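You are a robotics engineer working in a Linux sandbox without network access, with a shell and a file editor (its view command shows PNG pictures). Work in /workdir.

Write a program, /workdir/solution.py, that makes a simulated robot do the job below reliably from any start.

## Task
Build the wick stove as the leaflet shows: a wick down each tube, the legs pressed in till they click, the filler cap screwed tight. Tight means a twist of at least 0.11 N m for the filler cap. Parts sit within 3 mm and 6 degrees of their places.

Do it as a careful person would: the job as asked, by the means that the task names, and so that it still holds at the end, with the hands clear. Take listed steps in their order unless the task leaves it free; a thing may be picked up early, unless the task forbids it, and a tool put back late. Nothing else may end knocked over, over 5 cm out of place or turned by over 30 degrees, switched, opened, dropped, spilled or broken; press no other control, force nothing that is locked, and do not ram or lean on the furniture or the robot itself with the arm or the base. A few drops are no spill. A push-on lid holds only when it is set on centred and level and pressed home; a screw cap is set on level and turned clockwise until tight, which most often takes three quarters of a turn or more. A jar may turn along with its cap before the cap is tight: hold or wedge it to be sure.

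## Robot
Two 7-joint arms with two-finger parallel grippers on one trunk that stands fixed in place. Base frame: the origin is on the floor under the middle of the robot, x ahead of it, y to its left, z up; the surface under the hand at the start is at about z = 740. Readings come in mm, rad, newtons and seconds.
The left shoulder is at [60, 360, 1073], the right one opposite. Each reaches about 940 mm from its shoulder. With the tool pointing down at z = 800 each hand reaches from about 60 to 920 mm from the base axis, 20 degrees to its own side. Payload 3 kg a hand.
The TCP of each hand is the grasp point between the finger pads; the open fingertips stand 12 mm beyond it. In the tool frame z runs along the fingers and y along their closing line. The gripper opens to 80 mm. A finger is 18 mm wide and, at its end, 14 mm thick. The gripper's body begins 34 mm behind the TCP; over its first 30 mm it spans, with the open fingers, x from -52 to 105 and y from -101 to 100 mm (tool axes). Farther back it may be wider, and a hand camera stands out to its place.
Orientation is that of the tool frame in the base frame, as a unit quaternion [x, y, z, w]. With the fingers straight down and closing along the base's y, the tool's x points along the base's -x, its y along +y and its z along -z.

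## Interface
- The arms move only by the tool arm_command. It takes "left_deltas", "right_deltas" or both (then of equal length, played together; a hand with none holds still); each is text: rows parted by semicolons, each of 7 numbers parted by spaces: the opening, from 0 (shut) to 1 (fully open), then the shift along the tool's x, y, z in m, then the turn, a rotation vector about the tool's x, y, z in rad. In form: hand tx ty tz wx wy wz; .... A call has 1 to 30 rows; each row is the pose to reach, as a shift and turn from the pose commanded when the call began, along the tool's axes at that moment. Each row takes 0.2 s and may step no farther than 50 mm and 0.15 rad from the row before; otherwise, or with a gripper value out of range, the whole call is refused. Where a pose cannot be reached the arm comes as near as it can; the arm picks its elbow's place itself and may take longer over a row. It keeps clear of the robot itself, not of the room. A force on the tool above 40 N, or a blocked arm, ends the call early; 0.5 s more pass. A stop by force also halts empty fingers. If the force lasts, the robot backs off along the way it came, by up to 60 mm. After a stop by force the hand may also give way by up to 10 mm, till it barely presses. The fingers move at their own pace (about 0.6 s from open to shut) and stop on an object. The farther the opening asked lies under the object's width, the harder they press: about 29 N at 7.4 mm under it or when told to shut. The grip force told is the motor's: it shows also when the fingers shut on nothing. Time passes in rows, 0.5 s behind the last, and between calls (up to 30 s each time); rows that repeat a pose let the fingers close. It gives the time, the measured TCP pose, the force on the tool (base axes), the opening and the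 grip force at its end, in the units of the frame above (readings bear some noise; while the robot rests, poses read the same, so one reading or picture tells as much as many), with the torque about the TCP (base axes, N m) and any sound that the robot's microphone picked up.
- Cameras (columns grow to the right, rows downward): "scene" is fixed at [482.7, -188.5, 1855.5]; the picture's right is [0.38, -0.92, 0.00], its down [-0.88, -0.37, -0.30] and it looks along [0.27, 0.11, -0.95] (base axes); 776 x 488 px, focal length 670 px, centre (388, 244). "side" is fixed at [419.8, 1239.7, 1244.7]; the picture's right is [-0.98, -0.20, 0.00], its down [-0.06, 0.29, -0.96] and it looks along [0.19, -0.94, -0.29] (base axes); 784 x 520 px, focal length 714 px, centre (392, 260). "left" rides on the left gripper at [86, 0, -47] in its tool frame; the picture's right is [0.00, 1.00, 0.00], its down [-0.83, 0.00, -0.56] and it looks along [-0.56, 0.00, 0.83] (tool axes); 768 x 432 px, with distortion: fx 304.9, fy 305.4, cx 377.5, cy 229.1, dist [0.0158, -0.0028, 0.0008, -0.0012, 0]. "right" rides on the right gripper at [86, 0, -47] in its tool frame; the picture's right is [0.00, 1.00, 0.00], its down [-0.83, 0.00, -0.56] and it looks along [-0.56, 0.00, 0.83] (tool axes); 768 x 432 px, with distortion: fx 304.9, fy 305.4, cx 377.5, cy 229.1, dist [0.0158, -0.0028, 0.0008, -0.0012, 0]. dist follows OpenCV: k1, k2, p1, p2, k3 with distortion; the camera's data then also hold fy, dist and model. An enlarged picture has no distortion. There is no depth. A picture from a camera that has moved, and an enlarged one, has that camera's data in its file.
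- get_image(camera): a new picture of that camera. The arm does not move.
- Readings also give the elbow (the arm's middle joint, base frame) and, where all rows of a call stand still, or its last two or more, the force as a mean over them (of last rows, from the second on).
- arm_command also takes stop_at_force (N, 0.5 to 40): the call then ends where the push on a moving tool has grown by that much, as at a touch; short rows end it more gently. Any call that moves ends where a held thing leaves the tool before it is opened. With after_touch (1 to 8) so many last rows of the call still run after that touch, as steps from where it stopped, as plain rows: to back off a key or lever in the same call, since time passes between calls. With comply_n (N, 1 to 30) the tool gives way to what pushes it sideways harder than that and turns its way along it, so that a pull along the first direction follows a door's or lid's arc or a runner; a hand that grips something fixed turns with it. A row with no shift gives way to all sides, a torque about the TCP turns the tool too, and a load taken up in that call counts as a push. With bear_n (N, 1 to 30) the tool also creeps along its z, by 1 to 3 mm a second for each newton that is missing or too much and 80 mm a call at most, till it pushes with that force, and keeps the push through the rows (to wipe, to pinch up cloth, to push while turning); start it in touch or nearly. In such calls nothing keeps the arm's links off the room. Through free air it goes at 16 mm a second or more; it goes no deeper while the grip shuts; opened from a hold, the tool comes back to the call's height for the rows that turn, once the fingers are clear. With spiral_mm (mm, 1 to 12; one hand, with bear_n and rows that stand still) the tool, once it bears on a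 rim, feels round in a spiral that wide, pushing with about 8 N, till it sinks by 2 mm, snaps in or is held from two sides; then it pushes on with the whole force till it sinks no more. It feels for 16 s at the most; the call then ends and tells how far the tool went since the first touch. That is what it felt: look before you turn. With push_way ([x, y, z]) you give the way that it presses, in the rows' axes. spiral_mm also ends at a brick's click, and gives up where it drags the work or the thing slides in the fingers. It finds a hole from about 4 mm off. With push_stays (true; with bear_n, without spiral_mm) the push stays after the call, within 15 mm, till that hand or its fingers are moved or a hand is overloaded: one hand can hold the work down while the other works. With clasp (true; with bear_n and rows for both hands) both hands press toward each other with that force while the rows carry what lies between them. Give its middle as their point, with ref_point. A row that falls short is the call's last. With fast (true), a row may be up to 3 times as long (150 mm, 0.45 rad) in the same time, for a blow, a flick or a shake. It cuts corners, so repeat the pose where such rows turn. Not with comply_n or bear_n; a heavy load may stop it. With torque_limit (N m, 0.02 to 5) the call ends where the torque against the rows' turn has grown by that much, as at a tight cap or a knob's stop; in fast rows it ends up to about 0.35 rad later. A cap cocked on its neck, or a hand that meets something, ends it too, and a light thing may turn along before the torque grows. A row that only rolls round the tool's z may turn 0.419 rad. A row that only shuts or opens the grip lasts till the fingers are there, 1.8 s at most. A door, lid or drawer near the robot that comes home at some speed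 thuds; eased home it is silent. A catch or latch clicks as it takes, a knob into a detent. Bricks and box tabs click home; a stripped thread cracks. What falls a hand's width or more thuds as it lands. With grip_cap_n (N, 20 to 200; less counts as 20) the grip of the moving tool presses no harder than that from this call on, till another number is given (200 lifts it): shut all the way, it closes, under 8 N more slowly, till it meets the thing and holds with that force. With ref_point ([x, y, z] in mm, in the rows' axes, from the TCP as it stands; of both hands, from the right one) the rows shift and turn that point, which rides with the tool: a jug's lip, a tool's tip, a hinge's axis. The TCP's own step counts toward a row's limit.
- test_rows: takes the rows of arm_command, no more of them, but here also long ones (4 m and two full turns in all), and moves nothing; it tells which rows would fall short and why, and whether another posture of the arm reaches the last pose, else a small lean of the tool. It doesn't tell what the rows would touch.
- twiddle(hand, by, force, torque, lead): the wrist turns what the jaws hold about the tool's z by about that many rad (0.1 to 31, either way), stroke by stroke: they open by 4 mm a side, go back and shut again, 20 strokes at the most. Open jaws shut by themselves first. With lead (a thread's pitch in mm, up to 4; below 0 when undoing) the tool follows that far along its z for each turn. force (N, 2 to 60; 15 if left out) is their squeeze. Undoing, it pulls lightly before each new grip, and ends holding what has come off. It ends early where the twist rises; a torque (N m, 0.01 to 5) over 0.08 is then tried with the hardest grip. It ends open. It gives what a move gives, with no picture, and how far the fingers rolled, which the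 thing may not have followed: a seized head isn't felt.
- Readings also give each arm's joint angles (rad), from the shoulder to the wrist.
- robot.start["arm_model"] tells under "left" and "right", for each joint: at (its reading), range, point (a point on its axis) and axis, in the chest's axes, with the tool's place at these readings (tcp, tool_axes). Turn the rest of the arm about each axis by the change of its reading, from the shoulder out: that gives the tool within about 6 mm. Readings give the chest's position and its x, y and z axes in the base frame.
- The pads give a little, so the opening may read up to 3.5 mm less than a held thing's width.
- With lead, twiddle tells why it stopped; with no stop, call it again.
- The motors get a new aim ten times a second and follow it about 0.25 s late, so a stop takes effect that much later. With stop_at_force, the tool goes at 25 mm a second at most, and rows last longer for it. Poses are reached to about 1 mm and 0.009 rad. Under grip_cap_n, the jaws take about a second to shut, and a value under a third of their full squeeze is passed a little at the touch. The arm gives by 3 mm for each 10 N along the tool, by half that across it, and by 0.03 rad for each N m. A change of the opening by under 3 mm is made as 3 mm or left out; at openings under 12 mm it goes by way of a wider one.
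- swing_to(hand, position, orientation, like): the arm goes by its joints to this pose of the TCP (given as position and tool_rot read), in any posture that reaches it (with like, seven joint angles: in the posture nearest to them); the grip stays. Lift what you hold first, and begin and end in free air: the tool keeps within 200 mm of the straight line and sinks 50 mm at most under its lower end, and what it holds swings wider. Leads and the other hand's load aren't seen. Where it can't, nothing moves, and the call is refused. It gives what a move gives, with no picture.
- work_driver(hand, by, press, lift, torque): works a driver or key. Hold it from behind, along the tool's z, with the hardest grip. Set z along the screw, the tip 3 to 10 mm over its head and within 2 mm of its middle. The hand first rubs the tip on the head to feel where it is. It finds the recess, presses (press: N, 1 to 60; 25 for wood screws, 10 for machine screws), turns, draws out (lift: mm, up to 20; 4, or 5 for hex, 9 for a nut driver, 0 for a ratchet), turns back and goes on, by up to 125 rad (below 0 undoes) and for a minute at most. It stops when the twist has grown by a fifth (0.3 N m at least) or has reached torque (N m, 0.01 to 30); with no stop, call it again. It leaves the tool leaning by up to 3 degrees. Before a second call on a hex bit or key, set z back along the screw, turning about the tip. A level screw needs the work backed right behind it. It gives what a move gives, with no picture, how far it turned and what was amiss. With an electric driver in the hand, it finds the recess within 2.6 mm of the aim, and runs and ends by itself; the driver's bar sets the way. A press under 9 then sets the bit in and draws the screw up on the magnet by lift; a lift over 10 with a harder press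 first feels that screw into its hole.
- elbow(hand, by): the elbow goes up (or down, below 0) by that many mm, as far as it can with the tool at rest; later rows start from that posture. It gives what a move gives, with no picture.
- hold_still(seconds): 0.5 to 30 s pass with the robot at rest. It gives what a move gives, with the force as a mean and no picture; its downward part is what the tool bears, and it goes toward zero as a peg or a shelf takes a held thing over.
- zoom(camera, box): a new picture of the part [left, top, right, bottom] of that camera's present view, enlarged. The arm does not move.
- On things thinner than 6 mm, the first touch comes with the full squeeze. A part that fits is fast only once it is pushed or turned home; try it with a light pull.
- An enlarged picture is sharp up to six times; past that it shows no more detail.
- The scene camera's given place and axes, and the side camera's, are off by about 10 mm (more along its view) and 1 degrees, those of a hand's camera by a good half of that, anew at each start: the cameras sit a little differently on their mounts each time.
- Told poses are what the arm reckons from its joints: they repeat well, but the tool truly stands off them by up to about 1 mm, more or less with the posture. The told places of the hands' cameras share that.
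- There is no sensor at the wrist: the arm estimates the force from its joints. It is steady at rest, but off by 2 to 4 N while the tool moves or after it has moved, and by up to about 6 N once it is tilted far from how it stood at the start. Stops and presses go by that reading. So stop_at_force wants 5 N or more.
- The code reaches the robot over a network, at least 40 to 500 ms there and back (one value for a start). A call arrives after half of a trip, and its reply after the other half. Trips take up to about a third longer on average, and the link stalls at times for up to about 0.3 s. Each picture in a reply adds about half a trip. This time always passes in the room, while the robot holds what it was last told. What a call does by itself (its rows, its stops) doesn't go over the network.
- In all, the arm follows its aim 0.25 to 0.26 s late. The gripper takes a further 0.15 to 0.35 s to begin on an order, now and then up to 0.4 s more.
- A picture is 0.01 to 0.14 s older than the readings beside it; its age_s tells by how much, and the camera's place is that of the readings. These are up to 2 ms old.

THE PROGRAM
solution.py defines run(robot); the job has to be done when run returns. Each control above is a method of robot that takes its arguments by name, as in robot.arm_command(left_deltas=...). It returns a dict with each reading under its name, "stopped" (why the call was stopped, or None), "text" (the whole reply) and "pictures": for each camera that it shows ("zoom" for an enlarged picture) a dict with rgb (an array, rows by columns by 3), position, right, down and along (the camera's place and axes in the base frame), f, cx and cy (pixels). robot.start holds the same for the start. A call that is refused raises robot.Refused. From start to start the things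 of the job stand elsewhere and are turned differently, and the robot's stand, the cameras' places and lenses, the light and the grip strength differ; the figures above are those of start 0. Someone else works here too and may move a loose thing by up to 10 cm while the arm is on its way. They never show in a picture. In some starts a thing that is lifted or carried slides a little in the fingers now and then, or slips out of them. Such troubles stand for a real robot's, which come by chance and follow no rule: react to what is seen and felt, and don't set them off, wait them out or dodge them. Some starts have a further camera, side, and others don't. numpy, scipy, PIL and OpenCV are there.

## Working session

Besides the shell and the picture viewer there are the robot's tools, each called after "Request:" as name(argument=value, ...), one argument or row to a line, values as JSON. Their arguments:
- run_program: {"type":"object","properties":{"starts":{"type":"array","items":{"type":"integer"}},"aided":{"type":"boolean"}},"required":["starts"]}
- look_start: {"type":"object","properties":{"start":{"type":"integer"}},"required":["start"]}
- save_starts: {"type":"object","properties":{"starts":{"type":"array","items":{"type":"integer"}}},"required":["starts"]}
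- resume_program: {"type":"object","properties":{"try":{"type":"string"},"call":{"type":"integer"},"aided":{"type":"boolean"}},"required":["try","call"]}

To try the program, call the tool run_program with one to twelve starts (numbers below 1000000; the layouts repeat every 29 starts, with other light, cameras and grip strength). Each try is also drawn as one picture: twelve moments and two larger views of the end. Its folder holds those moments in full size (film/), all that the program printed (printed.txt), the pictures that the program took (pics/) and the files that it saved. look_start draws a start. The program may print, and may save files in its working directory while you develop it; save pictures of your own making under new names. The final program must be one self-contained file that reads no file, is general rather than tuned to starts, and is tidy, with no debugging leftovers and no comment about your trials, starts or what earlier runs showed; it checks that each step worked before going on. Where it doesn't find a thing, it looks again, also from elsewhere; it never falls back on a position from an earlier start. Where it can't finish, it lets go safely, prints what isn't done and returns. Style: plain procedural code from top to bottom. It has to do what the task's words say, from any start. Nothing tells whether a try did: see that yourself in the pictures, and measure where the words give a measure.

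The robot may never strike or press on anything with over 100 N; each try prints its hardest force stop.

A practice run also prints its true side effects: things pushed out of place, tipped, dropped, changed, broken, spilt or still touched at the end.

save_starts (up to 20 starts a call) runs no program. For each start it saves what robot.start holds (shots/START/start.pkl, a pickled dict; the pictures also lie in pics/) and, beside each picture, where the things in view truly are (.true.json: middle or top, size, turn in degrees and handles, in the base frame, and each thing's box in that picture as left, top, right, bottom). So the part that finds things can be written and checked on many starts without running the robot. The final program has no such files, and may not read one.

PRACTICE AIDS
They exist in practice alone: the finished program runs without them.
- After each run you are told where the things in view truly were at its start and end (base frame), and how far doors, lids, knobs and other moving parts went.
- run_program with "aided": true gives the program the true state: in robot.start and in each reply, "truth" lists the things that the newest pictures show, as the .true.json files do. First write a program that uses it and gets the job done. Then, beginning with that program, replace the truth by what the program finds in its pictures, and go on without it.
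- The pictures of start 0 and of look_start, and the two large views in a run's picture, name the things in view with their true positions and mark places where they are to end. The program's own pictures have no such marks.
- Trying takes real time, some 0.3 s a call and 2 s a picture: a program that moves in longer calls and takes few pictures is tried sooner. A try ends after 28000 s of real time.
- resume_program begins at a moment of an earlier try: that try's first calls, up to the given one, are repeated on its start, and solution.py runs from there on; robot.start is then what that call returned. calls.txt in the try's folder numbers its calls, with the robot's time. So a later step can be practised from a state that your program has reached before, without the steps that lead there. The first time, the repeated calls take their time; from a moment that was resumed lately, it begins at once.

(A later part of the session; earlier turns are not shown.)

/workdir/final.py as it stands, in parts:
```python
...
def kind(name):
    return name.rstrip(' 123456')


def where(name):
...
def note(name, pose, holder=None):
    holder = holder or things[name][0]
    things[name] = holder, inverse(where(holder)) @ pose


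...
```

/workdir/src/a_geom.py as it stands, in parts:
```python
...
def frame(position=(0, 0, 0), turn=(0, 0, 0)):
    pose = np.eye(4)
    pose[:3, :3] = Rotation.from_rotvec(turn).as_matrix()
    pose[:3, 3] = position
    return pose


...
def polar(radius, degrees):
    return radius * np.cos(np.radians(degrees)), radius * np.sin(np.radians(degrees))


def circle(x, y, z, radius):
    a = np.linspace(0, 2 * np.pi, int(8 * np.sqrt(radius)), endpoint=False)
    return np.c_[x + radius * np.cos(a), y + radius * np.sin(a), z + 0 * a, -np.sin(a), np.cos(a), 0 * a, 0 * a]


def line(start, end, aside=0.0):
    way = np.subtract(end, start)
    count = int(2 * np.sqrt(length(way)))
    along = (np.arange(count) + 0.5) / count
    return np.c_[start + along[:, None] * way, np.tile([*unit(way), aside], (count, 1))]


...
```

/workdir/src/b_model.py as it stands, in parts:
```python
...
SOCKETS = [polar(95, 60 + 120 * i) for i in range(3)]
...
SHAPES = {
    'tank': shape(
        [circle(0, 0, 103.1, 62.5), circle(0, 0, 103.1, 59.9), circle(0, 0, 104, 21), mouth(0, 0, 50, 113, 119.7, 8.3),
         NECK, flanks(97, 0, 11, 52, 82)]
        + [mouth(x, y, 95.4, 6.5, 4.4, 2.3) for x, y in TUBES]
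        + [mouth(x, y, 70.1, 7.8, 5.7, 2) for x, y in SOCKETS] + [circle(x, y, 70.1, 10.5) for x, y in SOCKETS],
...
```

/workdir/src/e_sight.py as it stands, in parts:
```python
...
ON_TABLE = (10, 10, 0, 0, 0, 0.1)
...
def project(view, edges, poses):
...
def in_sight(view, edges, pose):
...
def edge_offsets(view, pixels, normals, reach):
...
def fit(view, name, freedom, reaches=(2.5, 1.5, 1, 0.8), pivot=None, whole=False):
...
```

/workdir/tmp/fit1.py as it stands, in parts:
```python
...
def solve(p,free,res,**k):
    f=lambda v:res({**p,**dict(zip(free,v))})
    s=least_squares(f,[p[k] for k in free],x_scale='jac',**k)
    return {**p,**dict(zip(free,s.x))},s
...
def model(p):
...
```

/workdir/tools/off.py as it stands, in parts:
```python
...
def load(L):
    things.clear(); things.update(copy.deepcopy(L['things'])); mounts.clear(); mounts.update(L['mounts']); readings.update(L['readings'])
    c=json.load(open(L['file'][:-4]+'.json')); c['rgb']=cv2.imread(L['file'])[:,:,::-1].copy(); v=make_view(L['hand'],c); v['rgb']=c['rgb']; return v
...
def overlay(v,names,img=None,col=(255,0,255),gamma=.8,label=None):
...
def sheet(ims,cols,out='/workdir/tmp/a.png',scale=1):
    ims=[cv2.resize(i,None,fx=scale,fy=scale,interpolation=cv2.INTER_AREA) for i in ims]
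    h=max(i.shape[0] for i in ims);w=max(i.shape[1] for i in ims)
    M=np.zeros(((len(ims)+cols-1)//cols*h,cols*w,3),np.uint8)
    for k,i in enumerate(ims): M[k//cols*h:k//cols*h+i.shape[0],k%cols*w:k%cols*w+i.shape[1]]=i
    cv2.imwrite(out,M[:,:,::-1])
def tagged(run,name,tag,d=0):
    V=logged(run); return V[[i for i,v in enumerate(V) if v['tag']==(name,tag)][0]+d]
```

```bash
cd /workdir && cat src/f_look.py src/g_job.py src/z_dev.py; cat tools/off.py tools/tr.sh; ls runs
```

```text
LOOKOUTS = [('left', 620, 230), ('right', 620, -230), ('left', 780, 300), ('right', 760, -300),
            ('left', 560, 420), ('left', 560, 60), ('right', 560, -380), ('right', 730, -60)]


def find(robot, names, hands=tuple(SIDES)):
    for hand, x, y in LOOKOUTS:
        if hand in hands and set(names) - set(known()):
            make_way(robot, hand)
            travel(robot, hand, facing(hand, (x, y, TABLE + 350), 36), None if held_by(hand) else 80)
            view = take_view(robot, hand)
            for name in names:
                if name not in known():
                    search(view, name)
    if set(names) - set(known()):
        raise Trouble('not found: ' + ', '.join(set(names) - set(known())))


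def lose(name):
    things[name] = 'nowhere', where(name)


def confirm(view, name):
    before = things[name]
    support, count = settle(view, name, 9 if view['hand'] in mounts else 30, 0.1)
    if support < 0.55:
        things[name] = before
    return support >= 0.55


def look(robot, hand, name, detail=None):
    """Measure a thing on the table anew. Give the view if the thing still stands where it was noted."""
    before = where(name)
    view = take_view(robot, hand, outline(name) if detail is None else detail)
    if confirm(view, name):
        return view if apart(before, where(name)) < 4 or hand not in mounts else None
    lose(name)
    if not search(take_view(robot, hand), name):
        find(robot, [name], list(mounts) or [hand])
    return None


def calibrate(robot, hand):
    """Work out how the hand's camera sits on its mount, from views of the tank from three sides."""
    plate = upright(z=100)
    for _ in range(4):
        make_way(robot, hand)
        sightings = []
        for tilt, swivel, back, height in ((30, 0, 35, 200), (0, 90, 0, 205), (0, 180, 0, 205)):
            spot = where('tank')[:3, 3] + UP * height
            spot[:2] -= unit(spot[:2] - shoulder(hand)[:2]) * back
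            travel(robot, hand, within_reach(hand, facing(hand, spot, tilt, swivel)), 80)
            view = look(robot, hand, 'tank')
            if not view:
                break
            sightings.append((view['camera'], inverse(view['camera']) @ where('tank') @ plate))
        if len(sightings) < 3:
            continue
        guess = [0, 0, 0, 0, 0, 0, *where('tank')[:2, 3], yaw_of(where('tank'))]
        result = least_squares(mismatch, guess, x_scale='jac', args=(sightings, plate))
        if abs(result.fun).max() < 1.5:
            mounts[hand] = frame(result.x[:3], result.x[3:6])
            note('tank', upright(*result.x[6:8], TABLE, result.x[8]))
            return
    raise Trouble(f'the {hand} camera could not be calibrated')


def mismatch(values, sightings, plate):
    back = inverse(upright(*values[6:8], TABLE, values[8]) @ plate)
    errors = [back @ camera @ frame(values[:3], values[3:6]) @ seen for camera, seen in sightings]
    return np.ravel([(*error[:3, 3], *turn_of(error) * 200) for error in errors])


WICKS = [f'wick {i + 1}' for i in range(6)]
LEGS = [f'leg {i + 1}' for i in range(3)]
ALL_ROUND = [upright(yaw=np.radians(angle)) for angle in range(0, 360, 10)]
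GRIPS = {
    'tank': dict(width=47, opening=64, poses=[tool_pose((0, 0, 109 + tilt / 8), 0, tilt) for tilt in (0, 15, 30)]),
    'cap': dict(width=31, opening=46, poses=[tool_pose((0, 0, 19), 0, 0)]),
    'wick': dict(width=7, opening=22, poses=[tool_pose((0, 0, 60), 0, tilt) for tilt in (20, 30, 10)]),
    'small sleeve': dict(width=55, opening=72, poses=[tool_pose((0, 0, 62), 0, tilt) for tilt in (20, 30, 10, 0)]),
    'large sleeve': dict(width=4, opening=15, poses=[tool_pose((0, y, 64), 0, tilt)
                                                     for tilt in (20, 30, 40) for y in (-55.3, 55.3)]),
    'leg': dict(width=11, opening=26, poses=[tool_pose((0, 0, 106), 0, tilt) for tilt in (20, 30, 10)]),
    'ring': dict(width=5, opening=22, poses=[tool_pose((56, 0, 26), np.pi, tilt) for tilt in (10, 0, 20, 30)]
                 + [tool_pose((56, 0, 26), 0, tilt) for tilt in (0, -15)]),
}
SEATS = {
    'cap': upright(97, 0, 77.3, np.pi / 4),
    **{name: upright(x, y, 50) for name, (x, y) in zip(WICKS, TUBES)},
    'small sleeve': upright(z=95.4),
    'large sleeve': upright(z=95.4),
    **{name: upright(x, y, 50) for name, (x, y) in zip(LEGS, SOCKETS)},
    'ring': upright(z=167.5),
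}
ENTRY = {'cap': 9, 'wick': 46, 'small sleeve': 18, 'large sleeve': 18, 'leg': 20, 'ring': 14}


def turns_of(name):
    return ALL_ROUND[::12] if name == 'ring' else ALL_ROUND


def strain(hand, pose):
    lean, swivel = lean_and_swivel(hand, pose)
    spare = -max(overreach(hand, pose), overreach(hand, raised(pose, 70)))
    outward = pose[:2, 2] @ unit(pose[:2, 3] - shoulder(hand)[:2])
    if spare < 2 or not -17 < swivel < 287 or pose[1, 3] * SIDES[hand] < -170 or outward < 0.8 * length(lean) - 0.22:
        return np.inf
    return 0.3 * max(0, 20 - spare) + 0.02 * abs(swivel) + 20 * (length(lean) - outward)


def crowding(maps, points, pose):
    tight, roomy = (clearance(heights, points, pose) for heights in maps)
    return 20 * max(0, 3 - tight) + 0.5 * min(20, max(0, 10 - roomy))


def best_pose(hand, poses, maps, opening):
    points = hand_points(opening)
    costs = [strain(hand, pose) for pose in poses]
    costs = [cost + crowding(maps, points, pose) if cost < np.inf else cost for cost, pose in zip(costs, poses)]
    return min(costs), int(np.argmin(costs))


def seats_of(hand, name):
    if name != 'cap':
        return [SEATS[name] @ turn for turn in turns_of(name)]
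    seats = [SEATS[name] @ turn for turn in ALL_ROUND[::18]]
    halfway = [where('tank') @ seat @ tool_pose((0, 0, 0), -np.pi / 4, 0) for seat in seats]
    return [seats[np.argmin([abs(lean_and_swivel(hand, pose)[1] - 135) for pose in halfway])]]


def plan_grip(name):
    """Choose the hand and the grip that suit both where the part is and where it goes."""
    grips, maps, plans = GRIPS[kind(name)], [height_map(name, margin) for margin in (3, 13)], []
    for hand in SIDES:
        for rank, grip in enumerate(grips['poses']):
            choices = [turn @ grip for turn in turns_of(name)]
            taking, best = best_pose(hand, [where(name) @ choice for choice in choices], maps, grips['opening'])
            setting = min(strain(hand, where('tank') @ seat @ grip) for seat in seats_of(hand, name))
            plans.append((taking + setting + rank - where(name)[1, 3] * SIDES[hand] / 30, hand, choices[best]))
    cost, hand, grip = min(plans, key=lambda plan: plan[0])
    if cost > 100:
        raise Trouble(f'no hand can take the {name} to its place')
    return hand, grip


def pick(robot, name):
    stand = name if things[name][0] == 'room' else things[name][0]
    opening, width = GRIPS[kind(name)]['opening'], GRIPS[kind(name)]['width']
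    for _ in range(6):
        hand, grip = plan_grip(name)
        make_way(robot, hand)
        goal = where(name) @ grip
        travel(robot, hand, raised(goal, travel_height(hand) - goal[2, 3]), opening)
        if not look(robot, hand, stand):
            continue
        near = raised(where(name) @ grip, outline(name)[:, 2].max() + 22 - goal[2, 3])
        move(robot, hand, near, 15)
        if not look(robot, hand, stand):
            continue
        if feel(robot, hand, where(name) @ grip, 8):
            raise Trouble(f'the fingers met something on the way to the {name}')
        if abs(set_jaws(robot, hand, 0) - width) > 2.5:
            raise Trouble(f'the fingers did not close on the {name}')
        note(name, where(name), hand)
        study(robot, hand, name, 'gripped')
        move(robot, hand, raised(where(hand), 30), 10)
        return hand
    raise Trouble(f'the {name} does not stay put')


def set_in(robot, hand, name):
    """Carry the part over its seat and line it up. Give the tool's pose with the part seated."""
    maps, seats = [height_map(name, margin) for margin in (3, 13)], seats_of(hand, name)
    for _ in range(6):
        grip = inverse(things[name][1])
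        cost, best = best_pose(hand, [where('tank') @ seat @ grip for seat in seats], maps, GRIPS[kind(name)]['opening'])
        if cost == np.inf:
            raise Trouble(f'the place of the {name} is out of reach')
        travel(robot, hand, raised(where('tank') @ seats[best] @ grip, ENTRY[kind(name)] + 30))
        study(robot, hand, name, 'over')
        if look(robot, hand, 'tank'):
            seated = where('tank') @ seats[best] @ inverse(things[name][1])
            move(robot, hand, raised(seated, ENTRY[kind(name)] + 6), 8)
            study(robot, hand, name, 'close')
            return seated
    raise Trouble('the tank does not stay put')


def lower(robot, hand, name, seated, stop=-3, slack=3):
    feel(robot, hand, raised(seated, stop))
    if where(hand)[2, 3] - seated[2, 3] > slack:
        raise Trouble(f'the {name} did not go in')


def let_go(robot, hand, name):
    note(name, where('tank') @ SEATS[name], 'tank')
    set_jaws(robot, hand, GRIPS[kind(name)]['opening'])
    rise(robot, hand)
    study(robot, hand, name, 'left')


def screw(robot, hand):
    note('cap', where('tank') @ SEATS['cap'], 'tank')
    start, turned, stalls = where(hand), 0, 0
    for _ in range(20):
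        set_jaws(robot, hand, 0)
        before = where(hand)
        stroke = [raised(before, -angle * 3 / (2 * np.pi)) @ upright(yaw=angle) for angle in np.linspace(0.13, 1.57, 12)]
        command(robot, hand, stroke, torque_limit=0.25)
        turn = yaw_of(inverse(before) @ where(hand))
        set_jaws(robot, hand, 40)
        turned, stalls = turned + turn, stalls + 1 if turn < 0.4 else 0
        if stalls == 2:
            return
        move(robot, hand, raised(start, -min(2.5, turned * 3 / (2 * np.pi))))
    raise Trouble('the cap did not get tight')


def press(robot, hand, name, seated):
    for force in (15, 22, 30):
        feel(robot, hand, raised(seated, -force / 2), force)
        if 'snap' in readings['text']:
            move(robot, hand, raised(where(hand), max(0, readings[hand + '_ft_force'][2]) * 0.3))
            return
    raise Trouble(f'the {name} did not click')


def fit_part(robot, name):
    hand = pick(robot, name)
    if name == 'cap':
        note(name, upright(*where(name)[:3, 3], yaw_of(where(hand))))
    seated = set_in(robot, hand, name)
    if kind(name) == 'wick':
        lower(robot, hand, name, seated, 12, 25)
    else:
        lower(robot, hand, name, seated)
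    if name == 'cap':
        screw(robot, hand)
    if kind(name) == 'leg' and 'snap' not in readings['text']:
        press(robot, hand, name, seated)
    let_go(robot, hand, name)


def stretch(tanks):
    """By how much the farthest seat would lie beyond easy reach, for each of these poses of the tank."""
    excess = []
    for name, seat in SEATS.items():
        if things[name][0] != 'tank':
            hand = 'left' if where(name)[1, 3] > 0 else 'right'
            easy = {'cap': 770, 'ring': 770, 'leg': 825}.get(kind(name), 830)
            excess.append(length((tanks @ seat)[..., :2, 3] - shoulder(hand)[:2]) - easy)
    return np.max(excess, 0)


def tank_spots():
    here = where('tank')
    others = np.vstack([outline(name) for name in held_by('room') if name != 'tank'])[::2, :2]
    spots = poses_around(here, 240, 10)
    spots = spots[spots[:, 0, 3] >= min(690, here[0, 3] - 1)]
    gaps = np.array([length(here[:2, 3] + part * (spots[:, None, :2, 3] - here[:2, 3]) - others).min(1) - 120
                     for part in np.linspace(0, 1, 9)])
    spots = spots[gaps.min(0) >= min(20, gaps[0, 0] - 1)]
    spots = np.concatenate([spots @ turn for turn in ALL_ROUND])
    effort = length(spots[:, :2, 3] - here[:2, 3]) + 60 * length(spots[:, :2, 0] - here[:2, 0])
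    if things['cap'][0] == 'room':
        effort += 10 * np.maximum(0, 180 - length(spots[:, :2, 3] - where('cap')[:2, 3]))
    return spots[np.argsort(20 * stretch(spots).clip(-8) + effort)]


def bring_tank_near(robot):
    """Slide and turn the tank by its boss until every seat is within easy reach."""
    for _ in range(5):
        spots = tank_spots()
        if stretch(where('tank')) < max(0, stretch(spots[0]) + 8):
            return
        hand = min(SIDES, key=lambda side: length(where('tank')[:3, 3] - shoulder(side)))
        grips = [turn @ grip for grip in GRIPS['tank']['poses'] for turn in ALL_ROUND]
        grips = [grip for grip in grips if strain(hand, where('tank') @ grip) < np.inf]
        if not grips:
            raise Trouble('the tank is out of reach')
        for spot in spots:
            costs = [strain(hand, where('tank') @ grip) + strain(hand, spot @ grip) for grip in grips]
            if min(costs) < np.inf:
                break
        grip = grips[np.argmin(costs)]
        make_way(robot, hand)
        travel(robot, hand, raised(where('tank') @ grip, 35), GRIPS['tank']['opening'])
        if look(robot, hand, 'tank') and not feel(robot, hand, where('tank') @ grip, 8):
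            if abs(set_jaws(robot, hand, 0) - GRIPS['tank']['width']) < 3:
                move(robot, hand, spot @ grip, 8)
                note('tank', upright(*spot[:3, 3], yaw_of(spot)))
            set_jaws(robot, hand, GRIPS['tank']['opening'])
        rise(robot, hand)
        look(robot, hand, 'tank')


def run(robot):
    readings.update(robot.start)
    openings.update(left=80, right=80)
    mounts.clear()
    things.update({name: ('nowhere', np.eye(4)) for name in SHAPES if name not in ('wick', 'leg')})
    things.update({name: ('wick block', upright(x, y, 6)) for name, (x, y) in zip(WICKS, WICK_HOLES)})
    things.update({name: ('leg block', upright(x, y, 6)) for name, (x, y) in zip(LEGS, LEG_HOLES)})
    find(robot, ['tank'])
    for hand in SIDES:
        calibrate(robot, hand)
    find(robot, held_by('nowhere'))
    bring_tank_near(robot)
    for name in SEATS:
        try:
            fit_part(robot, name)
        except Trouble as trouble:
            print(trouble)
            for hand in SIDES:
                for held in held_by(hand):
                    lose(held)
                    set_jaws(robot, hand, GRIPS[kind(held)]['opening'])
                rise(robot, hand)
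            study(robot, None, name, 'trouble')
    for hand in SIDES:
        park(robot, hand)


# ---------------- development harness (not part of the final program) ----------------
import pickle as _pk, copy as _cp, traceback as _tb, time as _tm
_L = dict(views=[], truth=None, log=open('trace.txt', 'w'), n=0, tag='')
_TN = {'tank': 'stove tank', 'ring': 'pan ring', 'large sleeve': 'large burner sleeve', 'small sleeve': 'small burner sleeve',
       'cap': 'filler cap', 'leg block': 'leg block', 'wick block': 'wick block', 'wick': 'cotton wick', 'leg': 'stove leg'}
_HH = {'tank': 52, 'ring': 15.5, 'large sleeve': 35, 'small sleeve': 36, 'cap': 11, 'leg block': 15, 'wick block': 13, 'wick': 31.5, 'leg': 65.5}
def _t(*a): print('%3d %6.1f' % (_L['n'], readings.get('t', 0)), *a, file=_L['log'], flush=True)
def _r(x, n=1): return np.round(np.array(x, float), n).tolist()
class _Robot:
    def __init__(s, r): s._r = r; s.start = r.start; s.Refused = r.Refused
    def __getattr__(s, name):
        def f(**k):
            r = getattr(s._r, name)(**k); _L['n'] += 1
            if r.get('pictures'): _L['truth'] = r.get('truth')
            else:
                h = k.get('hand') or ('left' if 'left_deltas' in k else 'right')
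                if h + '_position' in r:
                    st = [x.name for x in _tb.extract_stack()[:-1] if x.name not in ('command', 'f', 'run', '_run')][-3:]
                    _t('/'.join(st), h[0], r[h + '_position'], 'F', r[h + '_ft_force'], 'Mz', r[h + '_moment'][2], 'w', r[h + '_width'], 'g', r[h + '_grasp_force'],
                       'q', _r(r[h + '_joint angles']), 'STOP ' + r['stopped'] if r['stopped'] else '', *[l for l in r['text'].split('\n') if 'heard' in l])
            return r
        return f
def _true(name):
    c = apply(where(name), [0, 0, _HH[kind(name)]]); T = [t for t in _L['truth'] or [] if t['name'] == _TN[kind(name)]]
    if not T: return None, None
    t = min(T, key=lambda t: length(t['centre'] - c)); return t, t['centre'] - c
def _err(name):
    if name not in known(): return 'lost'
    t, e = _true(name)
    return 'at %s' % _r(where(name)[:3, 3]) + (' true-est %s tilt %s' % (_r(e), t['tilt']) if t else '')
_take = take_view
def take_view(robot, hand, points=None):
    v = _take(robot, hand, points)
    _L['views'].append(dict(n=_L['n'], hand=hand, things=_cp.deepcopy(things), mounts=dict(mounts), truth=_L['truth'], tag=_L['tag'],
                            stack=[x.name for x in _tb.extract_stack()[-6:-1]], readings={k: v for k, v in readings.items() if k not in ('pictures', 'truth', 'arm_model')}))
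    _L['tag'] = ''
    return v
def _wrap(fn):
    def f(view, name, *a, **k):
        r = fn(view, name, *a, **k)
        if 'search' not in [x.name for x in _tb.extract_stack()]: _t('  ' + fn.__name__, name, _r(r, 2), _err(name))
        return r
    return f
settle, search = _wrap(settle), _wrap(search)
def study(robot, hand, name, tag):
    if hand is None:
        robot.get_image(camera='scene'); print([(t['centre'], t['tilt']) for t in _L['truth'] or [] if t['name'] == _TN[kind(name)]]); return
    _L['tag'] = (name, tag); take_view(robot, hand, outline(name)); _t('  study', name, tag, _err(name))
    t, e = _true(name)
    if t and (length(e[:2]) > 2.5 or abs(e[2] + 6 * (name == 'cap' and tag == 'left')) > 2 or t['tilt'] > 2): print(name, tag, _r(e), t['tilt'])
_run = run
def run(robot):
    t0 = _tm.process_time()
    try: _run(_Robot(robot))
    except Exception: print(_tb.format_exc()[-700:])
    _pk.dump(_L['views'], open('views.pkl', 'wb')); print('cpu %.0f s, %d views' % (_tm.process_time() - t0, len(_L['views'])))
"""offline access to logged views:  exec(open('tools/off.py').read())"""
import sys,glob,json,pickle,os,copy,time
exec(''.join(open(f).read() for f in sorted(glob.glob('/workdir/src/[a-y]_*.py'))))
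np.set_printoptions(precision=2,suppress=True,linewidth=200)
TN={'tank':'stove tank','ring':'pan ring','large sleeve':'large burner sleeve','small sleeve':'small burner sleeve','cap':'filler cap','leg block':'leg block','wick block':'wick block','wick':'cotton wick','leg':'stove leg'}
HH={'tank':52,'ring':15.5,'large sleeve':35,'small sleeve':36,'cap':11,'leg block':15,'wick block':13,'wick':31.5,'leg':65.5}
def logged(run):
    V=pickle.load(open('/workdir/runs/%s/views.pkl'%run,'rb')); fs=sorted(glob.glob('/workdir/runs/%s/pics/*_zoom.png'%run),key=lambda f:int(os.path.basename(f).split('_')[0]))
    for v,f in zip(V,fs[len(fs)-len(V):] if len(fs)>=len(V) else fs): v['file']=f; v['run']=run
    return [v for v in V if 'file' in v]
def load(L):
    things.clear(); things.update(copy.deepcopy(L['things'])); mounts.clear(); mounts.update(L['mounts']); readings.update(L['readings'])
    c=json.load(open(L['file'][:-4]+'.json')); c['rgb']=cv2.imread(L['file'])[:,:,::-1].copy(); v=make_view(L['hand'],c); v['rgb']=c['rgb']; return v
def true(L,name):
    c=apply(where(name),[0,0,HH[kind(name)]]); T=[t for t in L['truth'] or [] if t['name']==TN[kind(name)]]
    if not T: return None,None
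    t=min(T,key=lambda t:length(t['centre']-c)); return t,t['centre']-c
def overlay(v,names,img=None,col=(255,0,255),gamma=.8,label=None):
    if img is None: img=(255*(v['rgb']/255.)**gamma).astype(np.uint8)
    for name in names:
        if name not in known(): continue
        px,n,_=project(v,in_sight(v,edges_of(name),where(name)),where(name))
        for p,m in zip(px,n):
            t=np.array([m[1],-m[0]])*2
            cv2.line(img,tuple(np.round((p-t)*16).astype(int).tolist()),tuple(np.round((p+t)*16).astype(int).tolist()),col,1,cv2.LINE_AA,4)
    if label: cv2.putText(img,label,(5,22),0,.7,(0,255,255),2)
    return img
def sheet(ims,cols,out='/workdir/tmp/a.png',scale=1):
    ims=[cv2.resize(i,None,fx=scale,fy=scale,interpolation=cv2.INTER_AREA) for i in ims]
    h=max(i.shape[0] for i in ims);w=max(i.shape[1] for i in ims)
    M=np.zeros(((len(ims)+cols-1)//cols*h,cols*w,3),np.uint8)
    for k,i in enumerate(ims): M[k//cols*h:k//cols*h+i.shape[0],k%cols*w:k%cols*w+i.shape[1]]=i
    cv2.imwrite(out,M[:,:,::-1])
def tagged(run,name,tag,d=0):
    V=logged(run); return V[[i for i,v in enumerate(V) if v['tag']==(name,tag)][0]+d]
# usage: tr.sh run from to
awk -v a=$2 -v b=$3 '$1>=a && $1<=b' runs/$1/trace.txt | sed -e 's/stopped in row [0-9]* ([a-z]* hand): //; s/; the commanded pose now lies on the row.s line, as far along as the tool got//; s/; the commanded pose is now the measured one//; s/the force on the tool changed by as much as was asked/force/; s/q \[[^]]*\]//; s/<module>\///; s/fit_part\///; s/Mz [-0-9.]* //; s/, /,/g; s/  */ /g' | cut -c1-${4:-170}
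002_start0
003_start0
004_start0
005_start10
006_start10
007_start10
008_start10
009_start10
010_start1
011_start1
011_start11
011_start13
011_start14
011_start2
011_start3
011_start4
011_start5
011_start6
011_start7
011_start8
011_start9
012_start10
013_start1
014_start0
014_start2
014_start3
014_start4
014_start5
014_start7
014_start8
014_start9
```

View /workdir/start0/pics/000_scene.png

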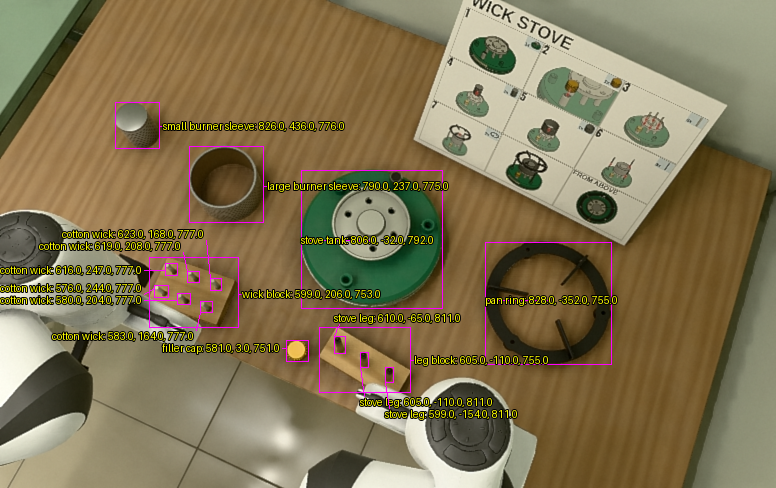

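```bash
cd /workdir && ls runs/014_start2 runs/014_start2/film; cat runs/014_start2/printed.txt; cat tmp/dims.py | head -60; ls dev; cat tmp/show_tags.py
```

```text
runs/014_start2:
calls.txt
film
film.png
pics
printed.txt
solution.py
trace.txt
views.pkl

runs/014_start2/film:
00_0s.png
01_27s.png
02_51s.png
03_94s.png
04_113s.png
05_145s.png
06_175s.png
07_217s.png
08_259s.png
09_320s.png
10_377s.png
11_442s.png
the cap slipped out of the right hand
[([647.0, -318.0, 751.0], 180)]
cpu 43 s, 98 views
import sys; sys.path.insert(0,'tools'); sys.path.insert(0,'tmp')
from cal1 import *
from show_tags import collect,sheet
MM=pickle.load(open('tmp/mounts.pkl','rb'))
G=lambda D:type('G',(),D)
def fl(x,y,r,a,b):
    e=flanks(x,y,r,round(a),round(b)); return e
def ring(D):
    g=G(D); E=[circle(0,0,g.zb,g.Ro),circle(0,0,g.zb,g.Ri),circle(0,0,g.zl,g.Ro),circle(0,0,g.zl,g.Ri)]
    for k in range(3):
        E+=[circle(*polar(g.rh,60+120*k),g.zb,g.r)]+[line((*polar(48,120*k),g.zf),(*polar(102,120*k),g.zf),s*g.t) for s in(1,-1)]
    return np.vstack(E),[(0,0,g.Ro,g.zl,g.zb),(0,0,g.Ri+.6,g.zl,g.zb)]
def leg(D):
    g=G(D); return np.vstack([fl(0,0,g.r,24,116),circle(0,0,g.z,g.r2),fl(0,0,g.p,118,127),circle(0,0,g.zt,g.rt)]),[(0,0,g.p,g.z,131)]
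def wick(D):
    g=G(D); return np.vstack([fl(0,0,g.r,20,62),circle(0,0,g.z,g.r2),circle(0,0,20,g.h)]),[(0,0,4,0,60)]
def cap(D):
    g=G(D); return np.vstack([fl(0,0,g.r,1,19),circle(0,0,22,g.rt),circle(0,0,g.z,g.r2),circle(0,0,g.z0,g.r)]),[(0,0,15.5,0,g.z),(0,0,g.rt,g.z,22)]
def small(D):
    g=G(D); return np.vstack([fl(0,0,g.r,0,72),circle(0,0,g.z,g.rt),circle(0,0,0,g.r)]),[(0,0,28,0,g.z)]
def large(D):
    g=G(D); return np.vstack([circle(0,0,g.z,g.r),circle(0,0,g.z,g.ri),circle(0,0,0,g.r0),circle(0,0,0,g.ri0)]),[(0,0,57,0,g.z),(0,0,54,0,g.z)]
def wb(D):
    g=G(D); return np.vstack([rectangle(g.x,g.y,26)]+[circle(i*g.p,j*g.q,26,g.r) for i in(-1,0,1) for j in(-1,1)]),[(i*40,j*20,4,6,69) for i in(-1,0,1) for j in(-1,1)]
def lb(D):
    g=G(D); return np.vstack([rectangle(g.x,g.y,30)]+[circle(i*g.p,0,30,g.r) for i in(-1,0,1)]),[(i*45,0,5.5,6,130) for i in(-1,0,1)]
jobs=[('pan ring','pan ring',ring,dict(zb=15,zl=11,Ro=105,Ri=85,rh=95,r=3.4,zf=28.5,t=2.5),30,.1),
('leg block','stove leg',leg,dict(r=5.5,z=117,r2=5.5,p=3,zt=131,rt=1.3),0,0),
('wick block','cotton wick',wick,dict(r=4,z=62,r2=3.8,h=4.7),0,0),
('filler cap','filler cap',cap,dict(r=15.8,rt=13.7,z=20,r2=15.5,z0=0),0,0),
('small burner sleeve','small burner sleeve',small,dict(r=28,z=72,rt=28),0,0),
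('large burner sleeve','large burner sleeve',large,dict(r=57,z=70,ri=53.3,r0=57,ri0=53.3),0,0),
('wick block','wick block',wb,dict(x=62,y=40,p=40,q=20,r=4.7),0,.1),
('leg block','leg block',lb,dict(x=70,y=28,p=45,r=6),0,.1)]
ims=[]
for tag,name,model,D,dy,sy in jobs:
    R=[]
    for c in collect(tag)+(collect('survey') if 'sleeve' in tag else []):
        if (c['start'],c['cam']) in MM:
            v=make_view(c,MM[c['start'],c['cam']])
            R+=[dict(v=v,T=tpose(t)@upright(yaw=np.radians(dy)),T0=tpose(t)@upright(yaw=np.radians(dy))) for t in c['log']['truth'] if t['name']==name][:3]
    keys=list(D)
    for it in range(4):
        E,TU=model(D); Es=[model({**D,k:D[k]+1e-2})[0] for k in keys]; HH=np.eye(len(keys));gg=np.zeros(len(keys))
        if any(len(e)!=len(E) for e in Es): D={k:v+.02 for k,v in D.items()}; continue
        for r in R:
            v=r['v']; r['T'],r['sup'],_=refine(v,E,TU,r['T'],[5,5,0,0,0,sy],(1.5,1,.8))
            vis=visible(v,E,TU,r['T']); px,n,P=project(v,E,r['T']); off,ok=edge_offsets(v,px,n,1.2*v['f']/P[:,2].mean()); ok&=vis
            if ok.sum()<10: continue
            f=lambda e,T:(((project(v,e,T)[0]-px)*n).sum(1)-off)[ok]
            r0=f(E,r['T']); w=1/(.7**2+r0**2)
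            A=np.array([(f(e,r['T'])-r0)/1e-2 for e in Es]).T
            B=np.array([(f(E,r['T']@upright(d[0],d[1],0,d[2]/50))-r0)/1e-2 for d in np.eye(3)[:3 if sy else 2]*1e-2]).T
            A,B,r0=A*np.sqrt(w)[:,None],B*np.sqrt(w)[:,None],r0*np.sqrt(w)
            Q=np.linalg.qr(B)[0]; A=A-Q@(Q.T@A); HH+=A.T@A; gg-=A.T@r0
        for k,d in zip(keys,np.linalg.solve(HH,gg)): D[k]+=1.2*d
    e=np.array([r['T'][:2,3]-r['T0'][:2,3] for r in R])
    print(name,{k:round(float(v),2) for k,v in D.items()},'err',e.std().round(2),abs(e).max().round(1),'sup',np.percentile([r['sup'] for r in R],[0,50]).round(2))
    ims.append(overlay(R[2]['v'],*model(D),R[2]['T'])[:,160:600])
sheet(ims,4,'tmp/a.png')
e1.py
e2.py
e3.py
e4.py
e5.py
e6.py
e7.py
e8.py
e9.py
lib0.py
import sys; sys.path.insert(0,'tools')
from vis import *
def collect(tag,cam=None,starts=(1,2,3,4,5,6,7,8,9,11,13,14)):
    out=[]
    for s in starts:
        for k,c in load_run('runs/011_start%d'%s).items():
            if c['log']['tag']==tag and (cam is None or c['cam']==cam): c['start']=s; out.append(c)
    return out
def sheet(ims,cols,out,scale=1):
    ims=[cv2.resize(i,None,fx=scale,fy=scale,interpolation=cv2.INTER_AREA) for i in ims]
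    h=max(i.shape[0] for i in ims);w=max(i.shape[1] for i in ims)
    M=np.zeros(((len(ims)+cols-1)//cols*h,cols*w,3),np.uint8)
    for k,i in enumerate(ims): M[k//cols*h:k//cols*h+i.shape[0],k%cols*w:k%cols*w+i.shape[1]]=i
    cv2.imwrite(out,M[:,:,::-1])
if __name__=='__main__':
    cs=collect(sys.argv[1],sys.argv[2] if sys.argv[2]!='-' else None)
    print([(c['start'],c['rgb'].shape,round(c['f'])) for c in cs])
    sheet([c['rgb'] for c in cs],int(sys.argv[3]),sys.argv[5],float(sys.argv[4]))
```

```bash
cd /workdir && cat > tmp/r1.py <<'E'
exec(open('tools/off.py').read())
ims=[]
for run,tag,d in (('014_start4','gripped',-2),('014_start4','gripped',-1),('014_start8','gripped',0),('014_start8','left',0)):
    L=tagged(run,'ring',tag,d); v=load(L); print(v['rgb'].shape,v['f']); ims.append((255*(v['rgb']/255.)**.55).astype(np.uint8))
sheet(ims,2)
E
python tmp/r1.py
```

```text
(435, 768, 3) 496.6
(435, 768, 3) 309.8
(435, 768, 3) 309.8
(435, 768, 3) 310.2
```

View /workdir/tmp/a.png

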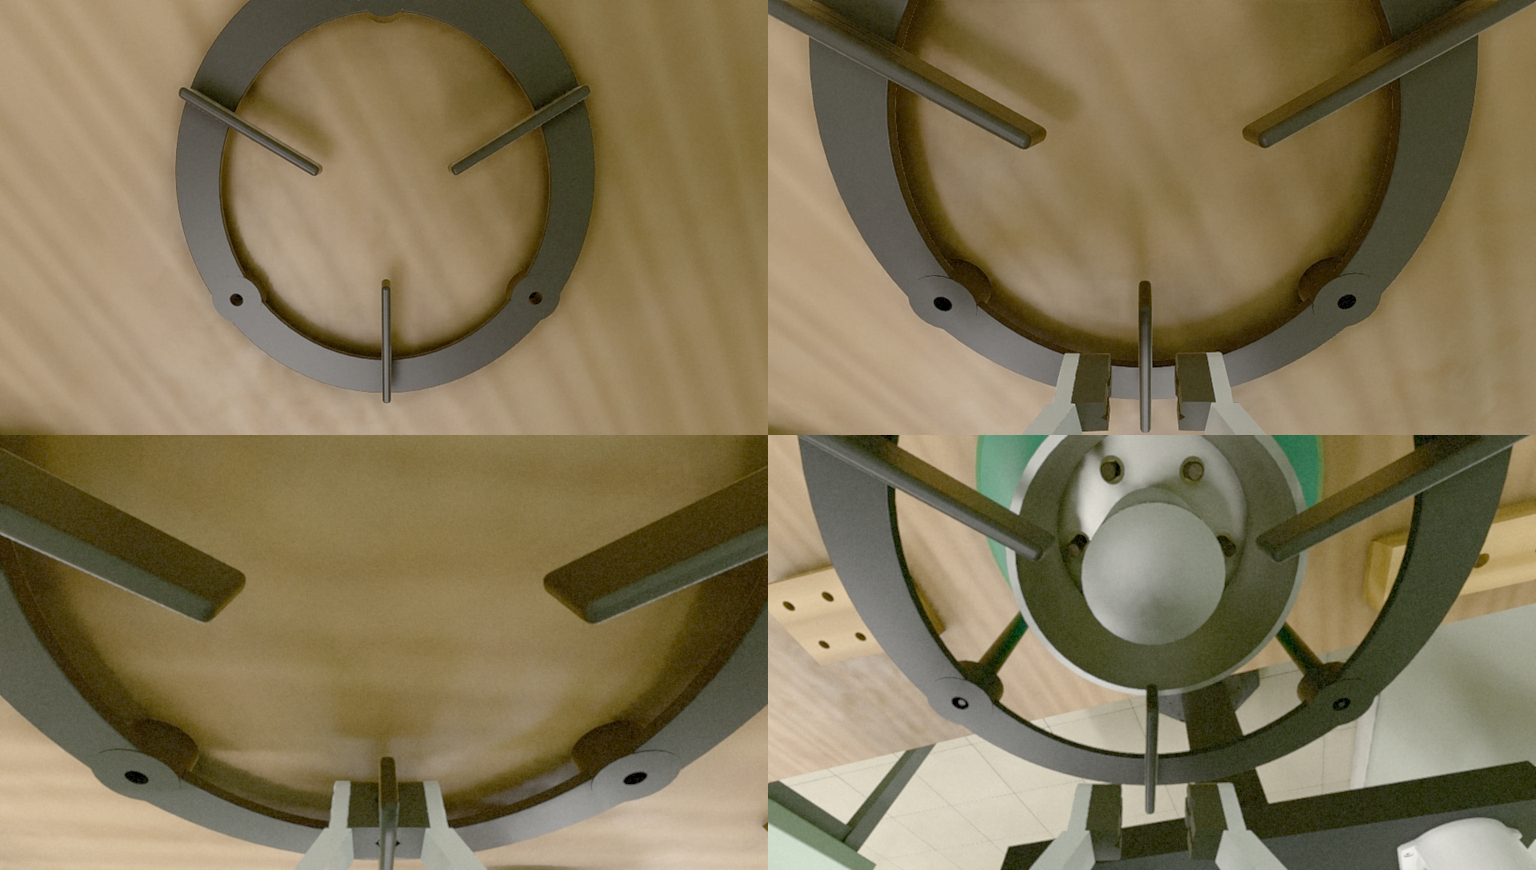

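```bash
cd /workdir && cat > tools/dims.py <<'E'
exec(open('/workdir/tools/off.py').read())
G=lambda D:type('G',(),D)
def dims(name,model,D,Ls,freedom=ON_TABLE,iters=5,reach=1.5):
    """model(D)->(edges,solids)"""
    keys=list(D); k0=kind(name); P=[None]*len(Ls)
    for it in range(iters):
        E,S=model(D); Es=[model({**D,k:D[k]+1e-2})[0] for k in keys]
        if any(len(e)!=len(E) for e in Es): D={k:v+.02 for k,v in D.items()}; continue
        SHAPES[k0]=dict(SHAPES[k0],edges=E,solids=S); H=np.eye(len(keys)); g=np.zeros(len(keys)); sups=[]
        for i,L in enumerate(Ls):
            v=load(L)
            if P[i] is not None: note(name,P[i])
            sups.append(fit(v,name,freedom,(2,1.5,1,.8))[0]); P[i]=T=where(name)
            vis=in_sight(v,np.c_[E],T); idx=[j for j in range(len(E)) if (abs(vis-E[j]).sum(1)<1e-9).any()]
            px,n,Q=project(v,E[idx],T); off,ok=edge_offsets(v,px,n,(reach if it<3 else 1)*v['f']/Q[:,2].mean())
            if ok.sum()<10: continue
            f=lambda e,T:np.float64(((project(v,e[idx],T)[0]-px)*n).sum(1)-off)[ok]
            r0=f(E,T); w=np.sqrt(1/(1**2+r0**2))
            A=np.array([(f(e,T)-r0)/1e-2 for e in Es]).T*w[:,None]
            B=np.array([(f(E,T@frame(d[:3],d[3:]/50))-r0)/1e-2 for d,fr in zip(np.eye(6)*1e-2,freedom) if fr]).T*w[:,None]
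            Qm=np.linalg.qr(B)[0]; A=A-Qm@(Qm.T@A); H+=A.T@A; g-=A.T@(r0*w)
        for k,d in zip(keys,np.linalg.solve(H,g)): D[k]+=1.2*d
        print({k:round(float(x),2) for k,x in D.items()},np.percentile(sups,[0,50]).round(2))
    return D,P
E
cat > tmp/r2.py <<'E'
exec(open('tools/dims.py').read())
def ring(D):
    g=G(D); E=[circle(0,0,z,r) for z in (g.zl,g.zb) for r in (g.Ri,g.Ro)]
    E+=[circle(x,y,g.zb,g.r) for x,y in SOCKETS]+[circle(x,y,g.z0,g.rb) for x,y in SOCKETS]
    E+=[line((*polar(50,a),z),(*polar(e,a),z),s*g.t) for a in (0,120,240) for s in (1,-1) for z,e in ((g.zf,102),)]
    return np.vstack(E),[(0,0,g.Ri,g.Ro,g.zl,g.zb)]+[(x,y,0,g.rb,g.z0,g.zb) for x,y in SOCKETS]
Ls=[tagged(r,'ring','gripped',d) for r in ['013_start1']+['014_start%d'%s for s in (2,4,5,8,9)] for d in (-2,-1)]
D,P=dims('ring',ring,dict(zl=11,zb=15,Ri=85,Ro=105,r=3.5,rb=13,z0=0,zf=28.5,t=2.5),Ls,iters=6)
ims=[]
for i in (0,1,5,9):
    v=load(Ls[i]); note('ring',P[i]); ims.append(overlay(v,['ring'],gamma=.55))
sheet(ims,2)
E
python tmp/r2.py
```

```text
{'zl': 11.93, 'zb': 14.27, 'Ri': 84.7, 'Ro': 105.3, 'r': 3.53, 'rb': 13.32, 'z0': 0.14, 'zf': 29.07, 't': 2.41} [0.31 0.49]
{'zl': 12.73, 'zb': 13.65, 'Ri': 84.33, 'Ro': 105.51, 'r': 3.61, 'rb': 13.48, 'z0': 0.28, 'zf': 29.28, 't': 2.36} [0.36 0.64]
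{'zl': 13.17, 'zb': 13.4, 'Ri': 84.08, 'Ro': 105.59, 'r': 3.62, 'rb': 13.49, 'z0': 0.27, 'zf': 29.4, 't': 2.36} [0.46 0.81]
{'zl': 13.13, 'zb': 13.28, 'Ri': 84.08, 'Ro': 105.62, 'r': 3.61, 'rb': 13.48, 'z0': 0.25, 'zf': 29.46, 't': 2.37} [0.4  0.89]
{'zl': 13.0, 'zb': 13.03, 'Ri': 84.17, 'Ro': 105.74, 'r': 3.61, 'rb': 13.48, 'z0': 0.22, 'zf': 29.49, 't': 2.38} [0.32 0.87]
{'zl': 12.96, 'zb': 12.97, 'Ri': 84.19, 'Ro': 105.78, 'r': 3.61, 'rb': 13.47, 'z0': 0.18, 'zf': 29.49, 't': 2.38} [0.34 0.87]
```

View /workdir/tmp/a.png

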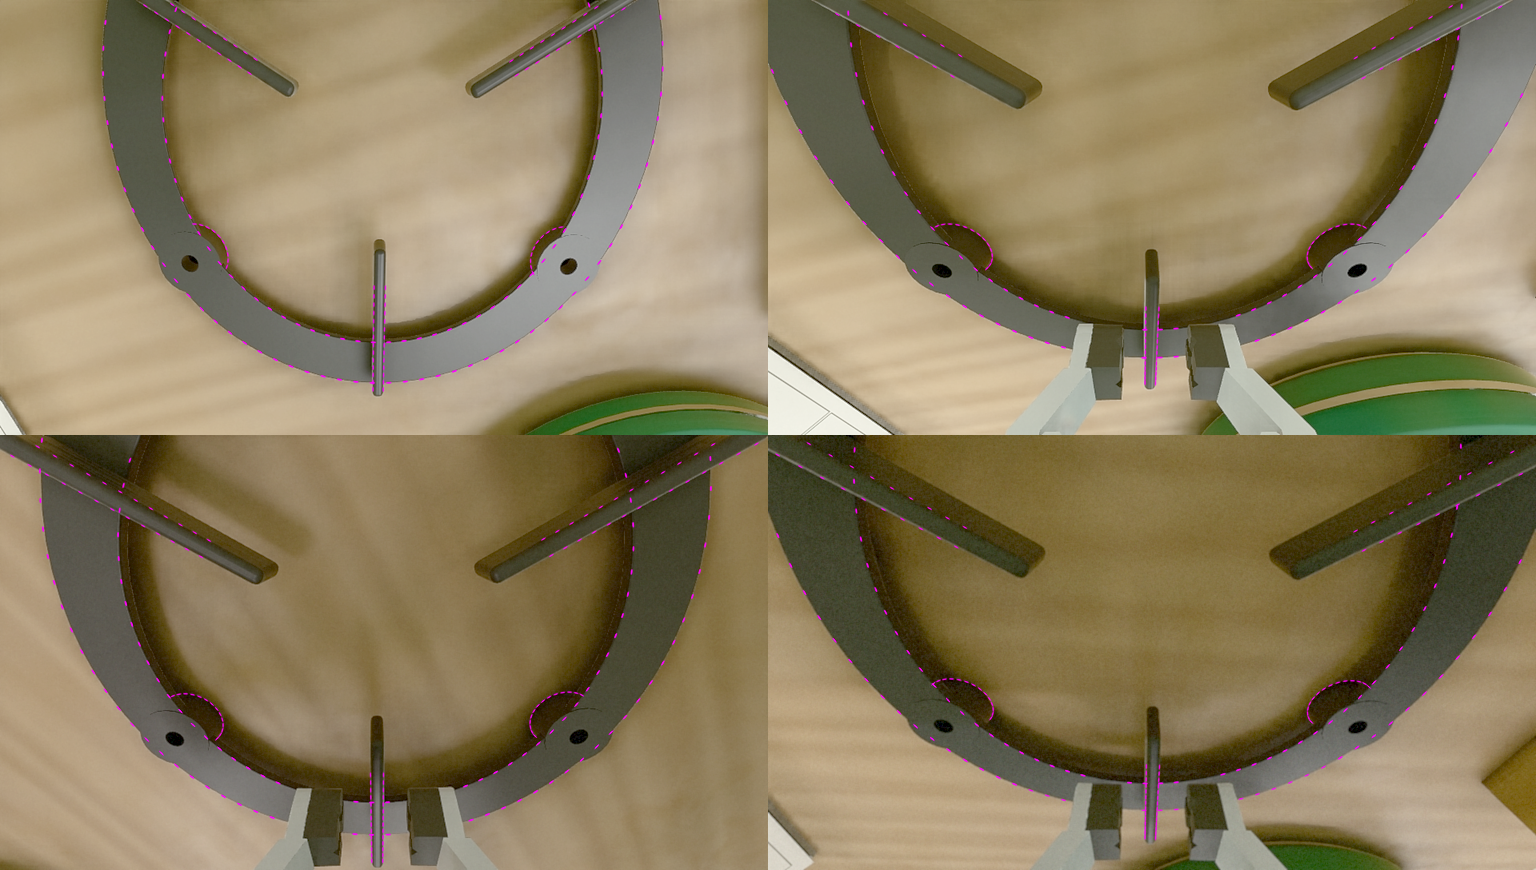

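```bash
cd /workdir && cat > tmp/r2.py <<'E'
exec(open('tools/dims.py').read())
def ring(D):
    g=G(D); E=[circle(0,0,g.zb,r) for r in (g.Ri,g.Ro)]+[circle(0,0,g.zl,g.Ri)]
    E+=[circle(x,y,g.zh,g.r) for x,y in SOCKETS]+[circle(x,y,0.2,g.rb) for x,y in SOCKETS]
    E+=[line((*polar(r0,a),z0),(*polar(r1,a),z1),s*g.t) for a in (0,120,240) for s in (1,-1) for r0,z0,r1,z1 in ((50,g.zf,102,g.zf),(50,g.zg,80,g.zg),(g.rf,17,g.rf,28))]
    return np.vstack(E),[(0,0,g.Ri,g.Ro,g.zl,g.zb)]+[(x,y,0,g.rb,0,min(g.zb,g.zh)) for x,y in SOCKETS]+[(*polar(r,a),0,2.4,15,29) for a in (0,120,240) for r in np.arange(g.rf+.3,104,3.)]
Ls=[tagged(r,'ring','gripped',d) for r in ['013_start1']+['014_start%d'%s for s in (2,4,5,8,9)] for d in (-2,-1)]
D,P=dims('ring',ring,dict(zl=9,zb=13,zh=13.5,Ri=84,Ro=106,r=3.5,rb=13.5,zf=29,zg=15,rf=46,t=2.3),Ls,iters=6)
ims=[]
for i in (0,1,5,9):
    v=load(Ls[i]); note('ring',P[i]); ims.append(overlay(v,['ring'],gamma=.55))
sheet(ims,2)
E
python tmp/r2.py
```

```text
{'zl': 9.09, 'zb': 12.95, 'zh': 13.7, 'Ri': 84.13, 'Ro': 105.84, 'r': 3.62, 'rb': 13.48, 'zf': 29.12, 'zg': 14.89, 'rf': 45.73, 't': 2.32} [0.52 0.81]
{'zl': 9.19, 'zb': 12.93, 'zh': 13.71, 'Ri': 84.18, 'Ro': 105.83, 'r': 3.62, 'rb': 13.48, 'zf': 29.34, 'zg': 14.96, 'rf': 45.43, 't': 2.33} [0.52 0.83]
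{'zl': 9.25, 'zb': 12.91, 'zh': 13.71, 'Ri': 84.21, 'Ro': 105.83, 'r': 3.62, 'rb': 13.48, 'zf': 29.56, 'zg': 14.98, 'rf': 45.15, 't': 2.36} [0.49 0.84]
{'zl': 9.28, 'zb': 12.95, 'zh': 13.72, 'Ri': 84.2, 'Ro': 105.79, 'r': 3.62, 'rb': 13.47, 'zf': 29.7, 'zg': 15.13, 'rf': 44.96, 't': 2.38} [0.65 0.84]
{'zl': 9.27, 'zb': 12.97, 'zh': 13.73, 'Ri': 84.19, 'Ro': 105.78, 'r': 3.62, 'rb': 13.47, 'zf': 29.78, 'zg': 15.13, 'rf': 44.81, 't': 2.38} [0.81 0.84]
{'zl': 9.27, 'zb': 12.98, 'zh': 13.73, 'Ri': 84.19, 'Ro': 105.78, 'r': 3.62, 'rb': 13.46, 'zf': 29.79, 'zg': 15.18, 'rf': 44.64, 't': 2.39} [0.81 0.84]
```

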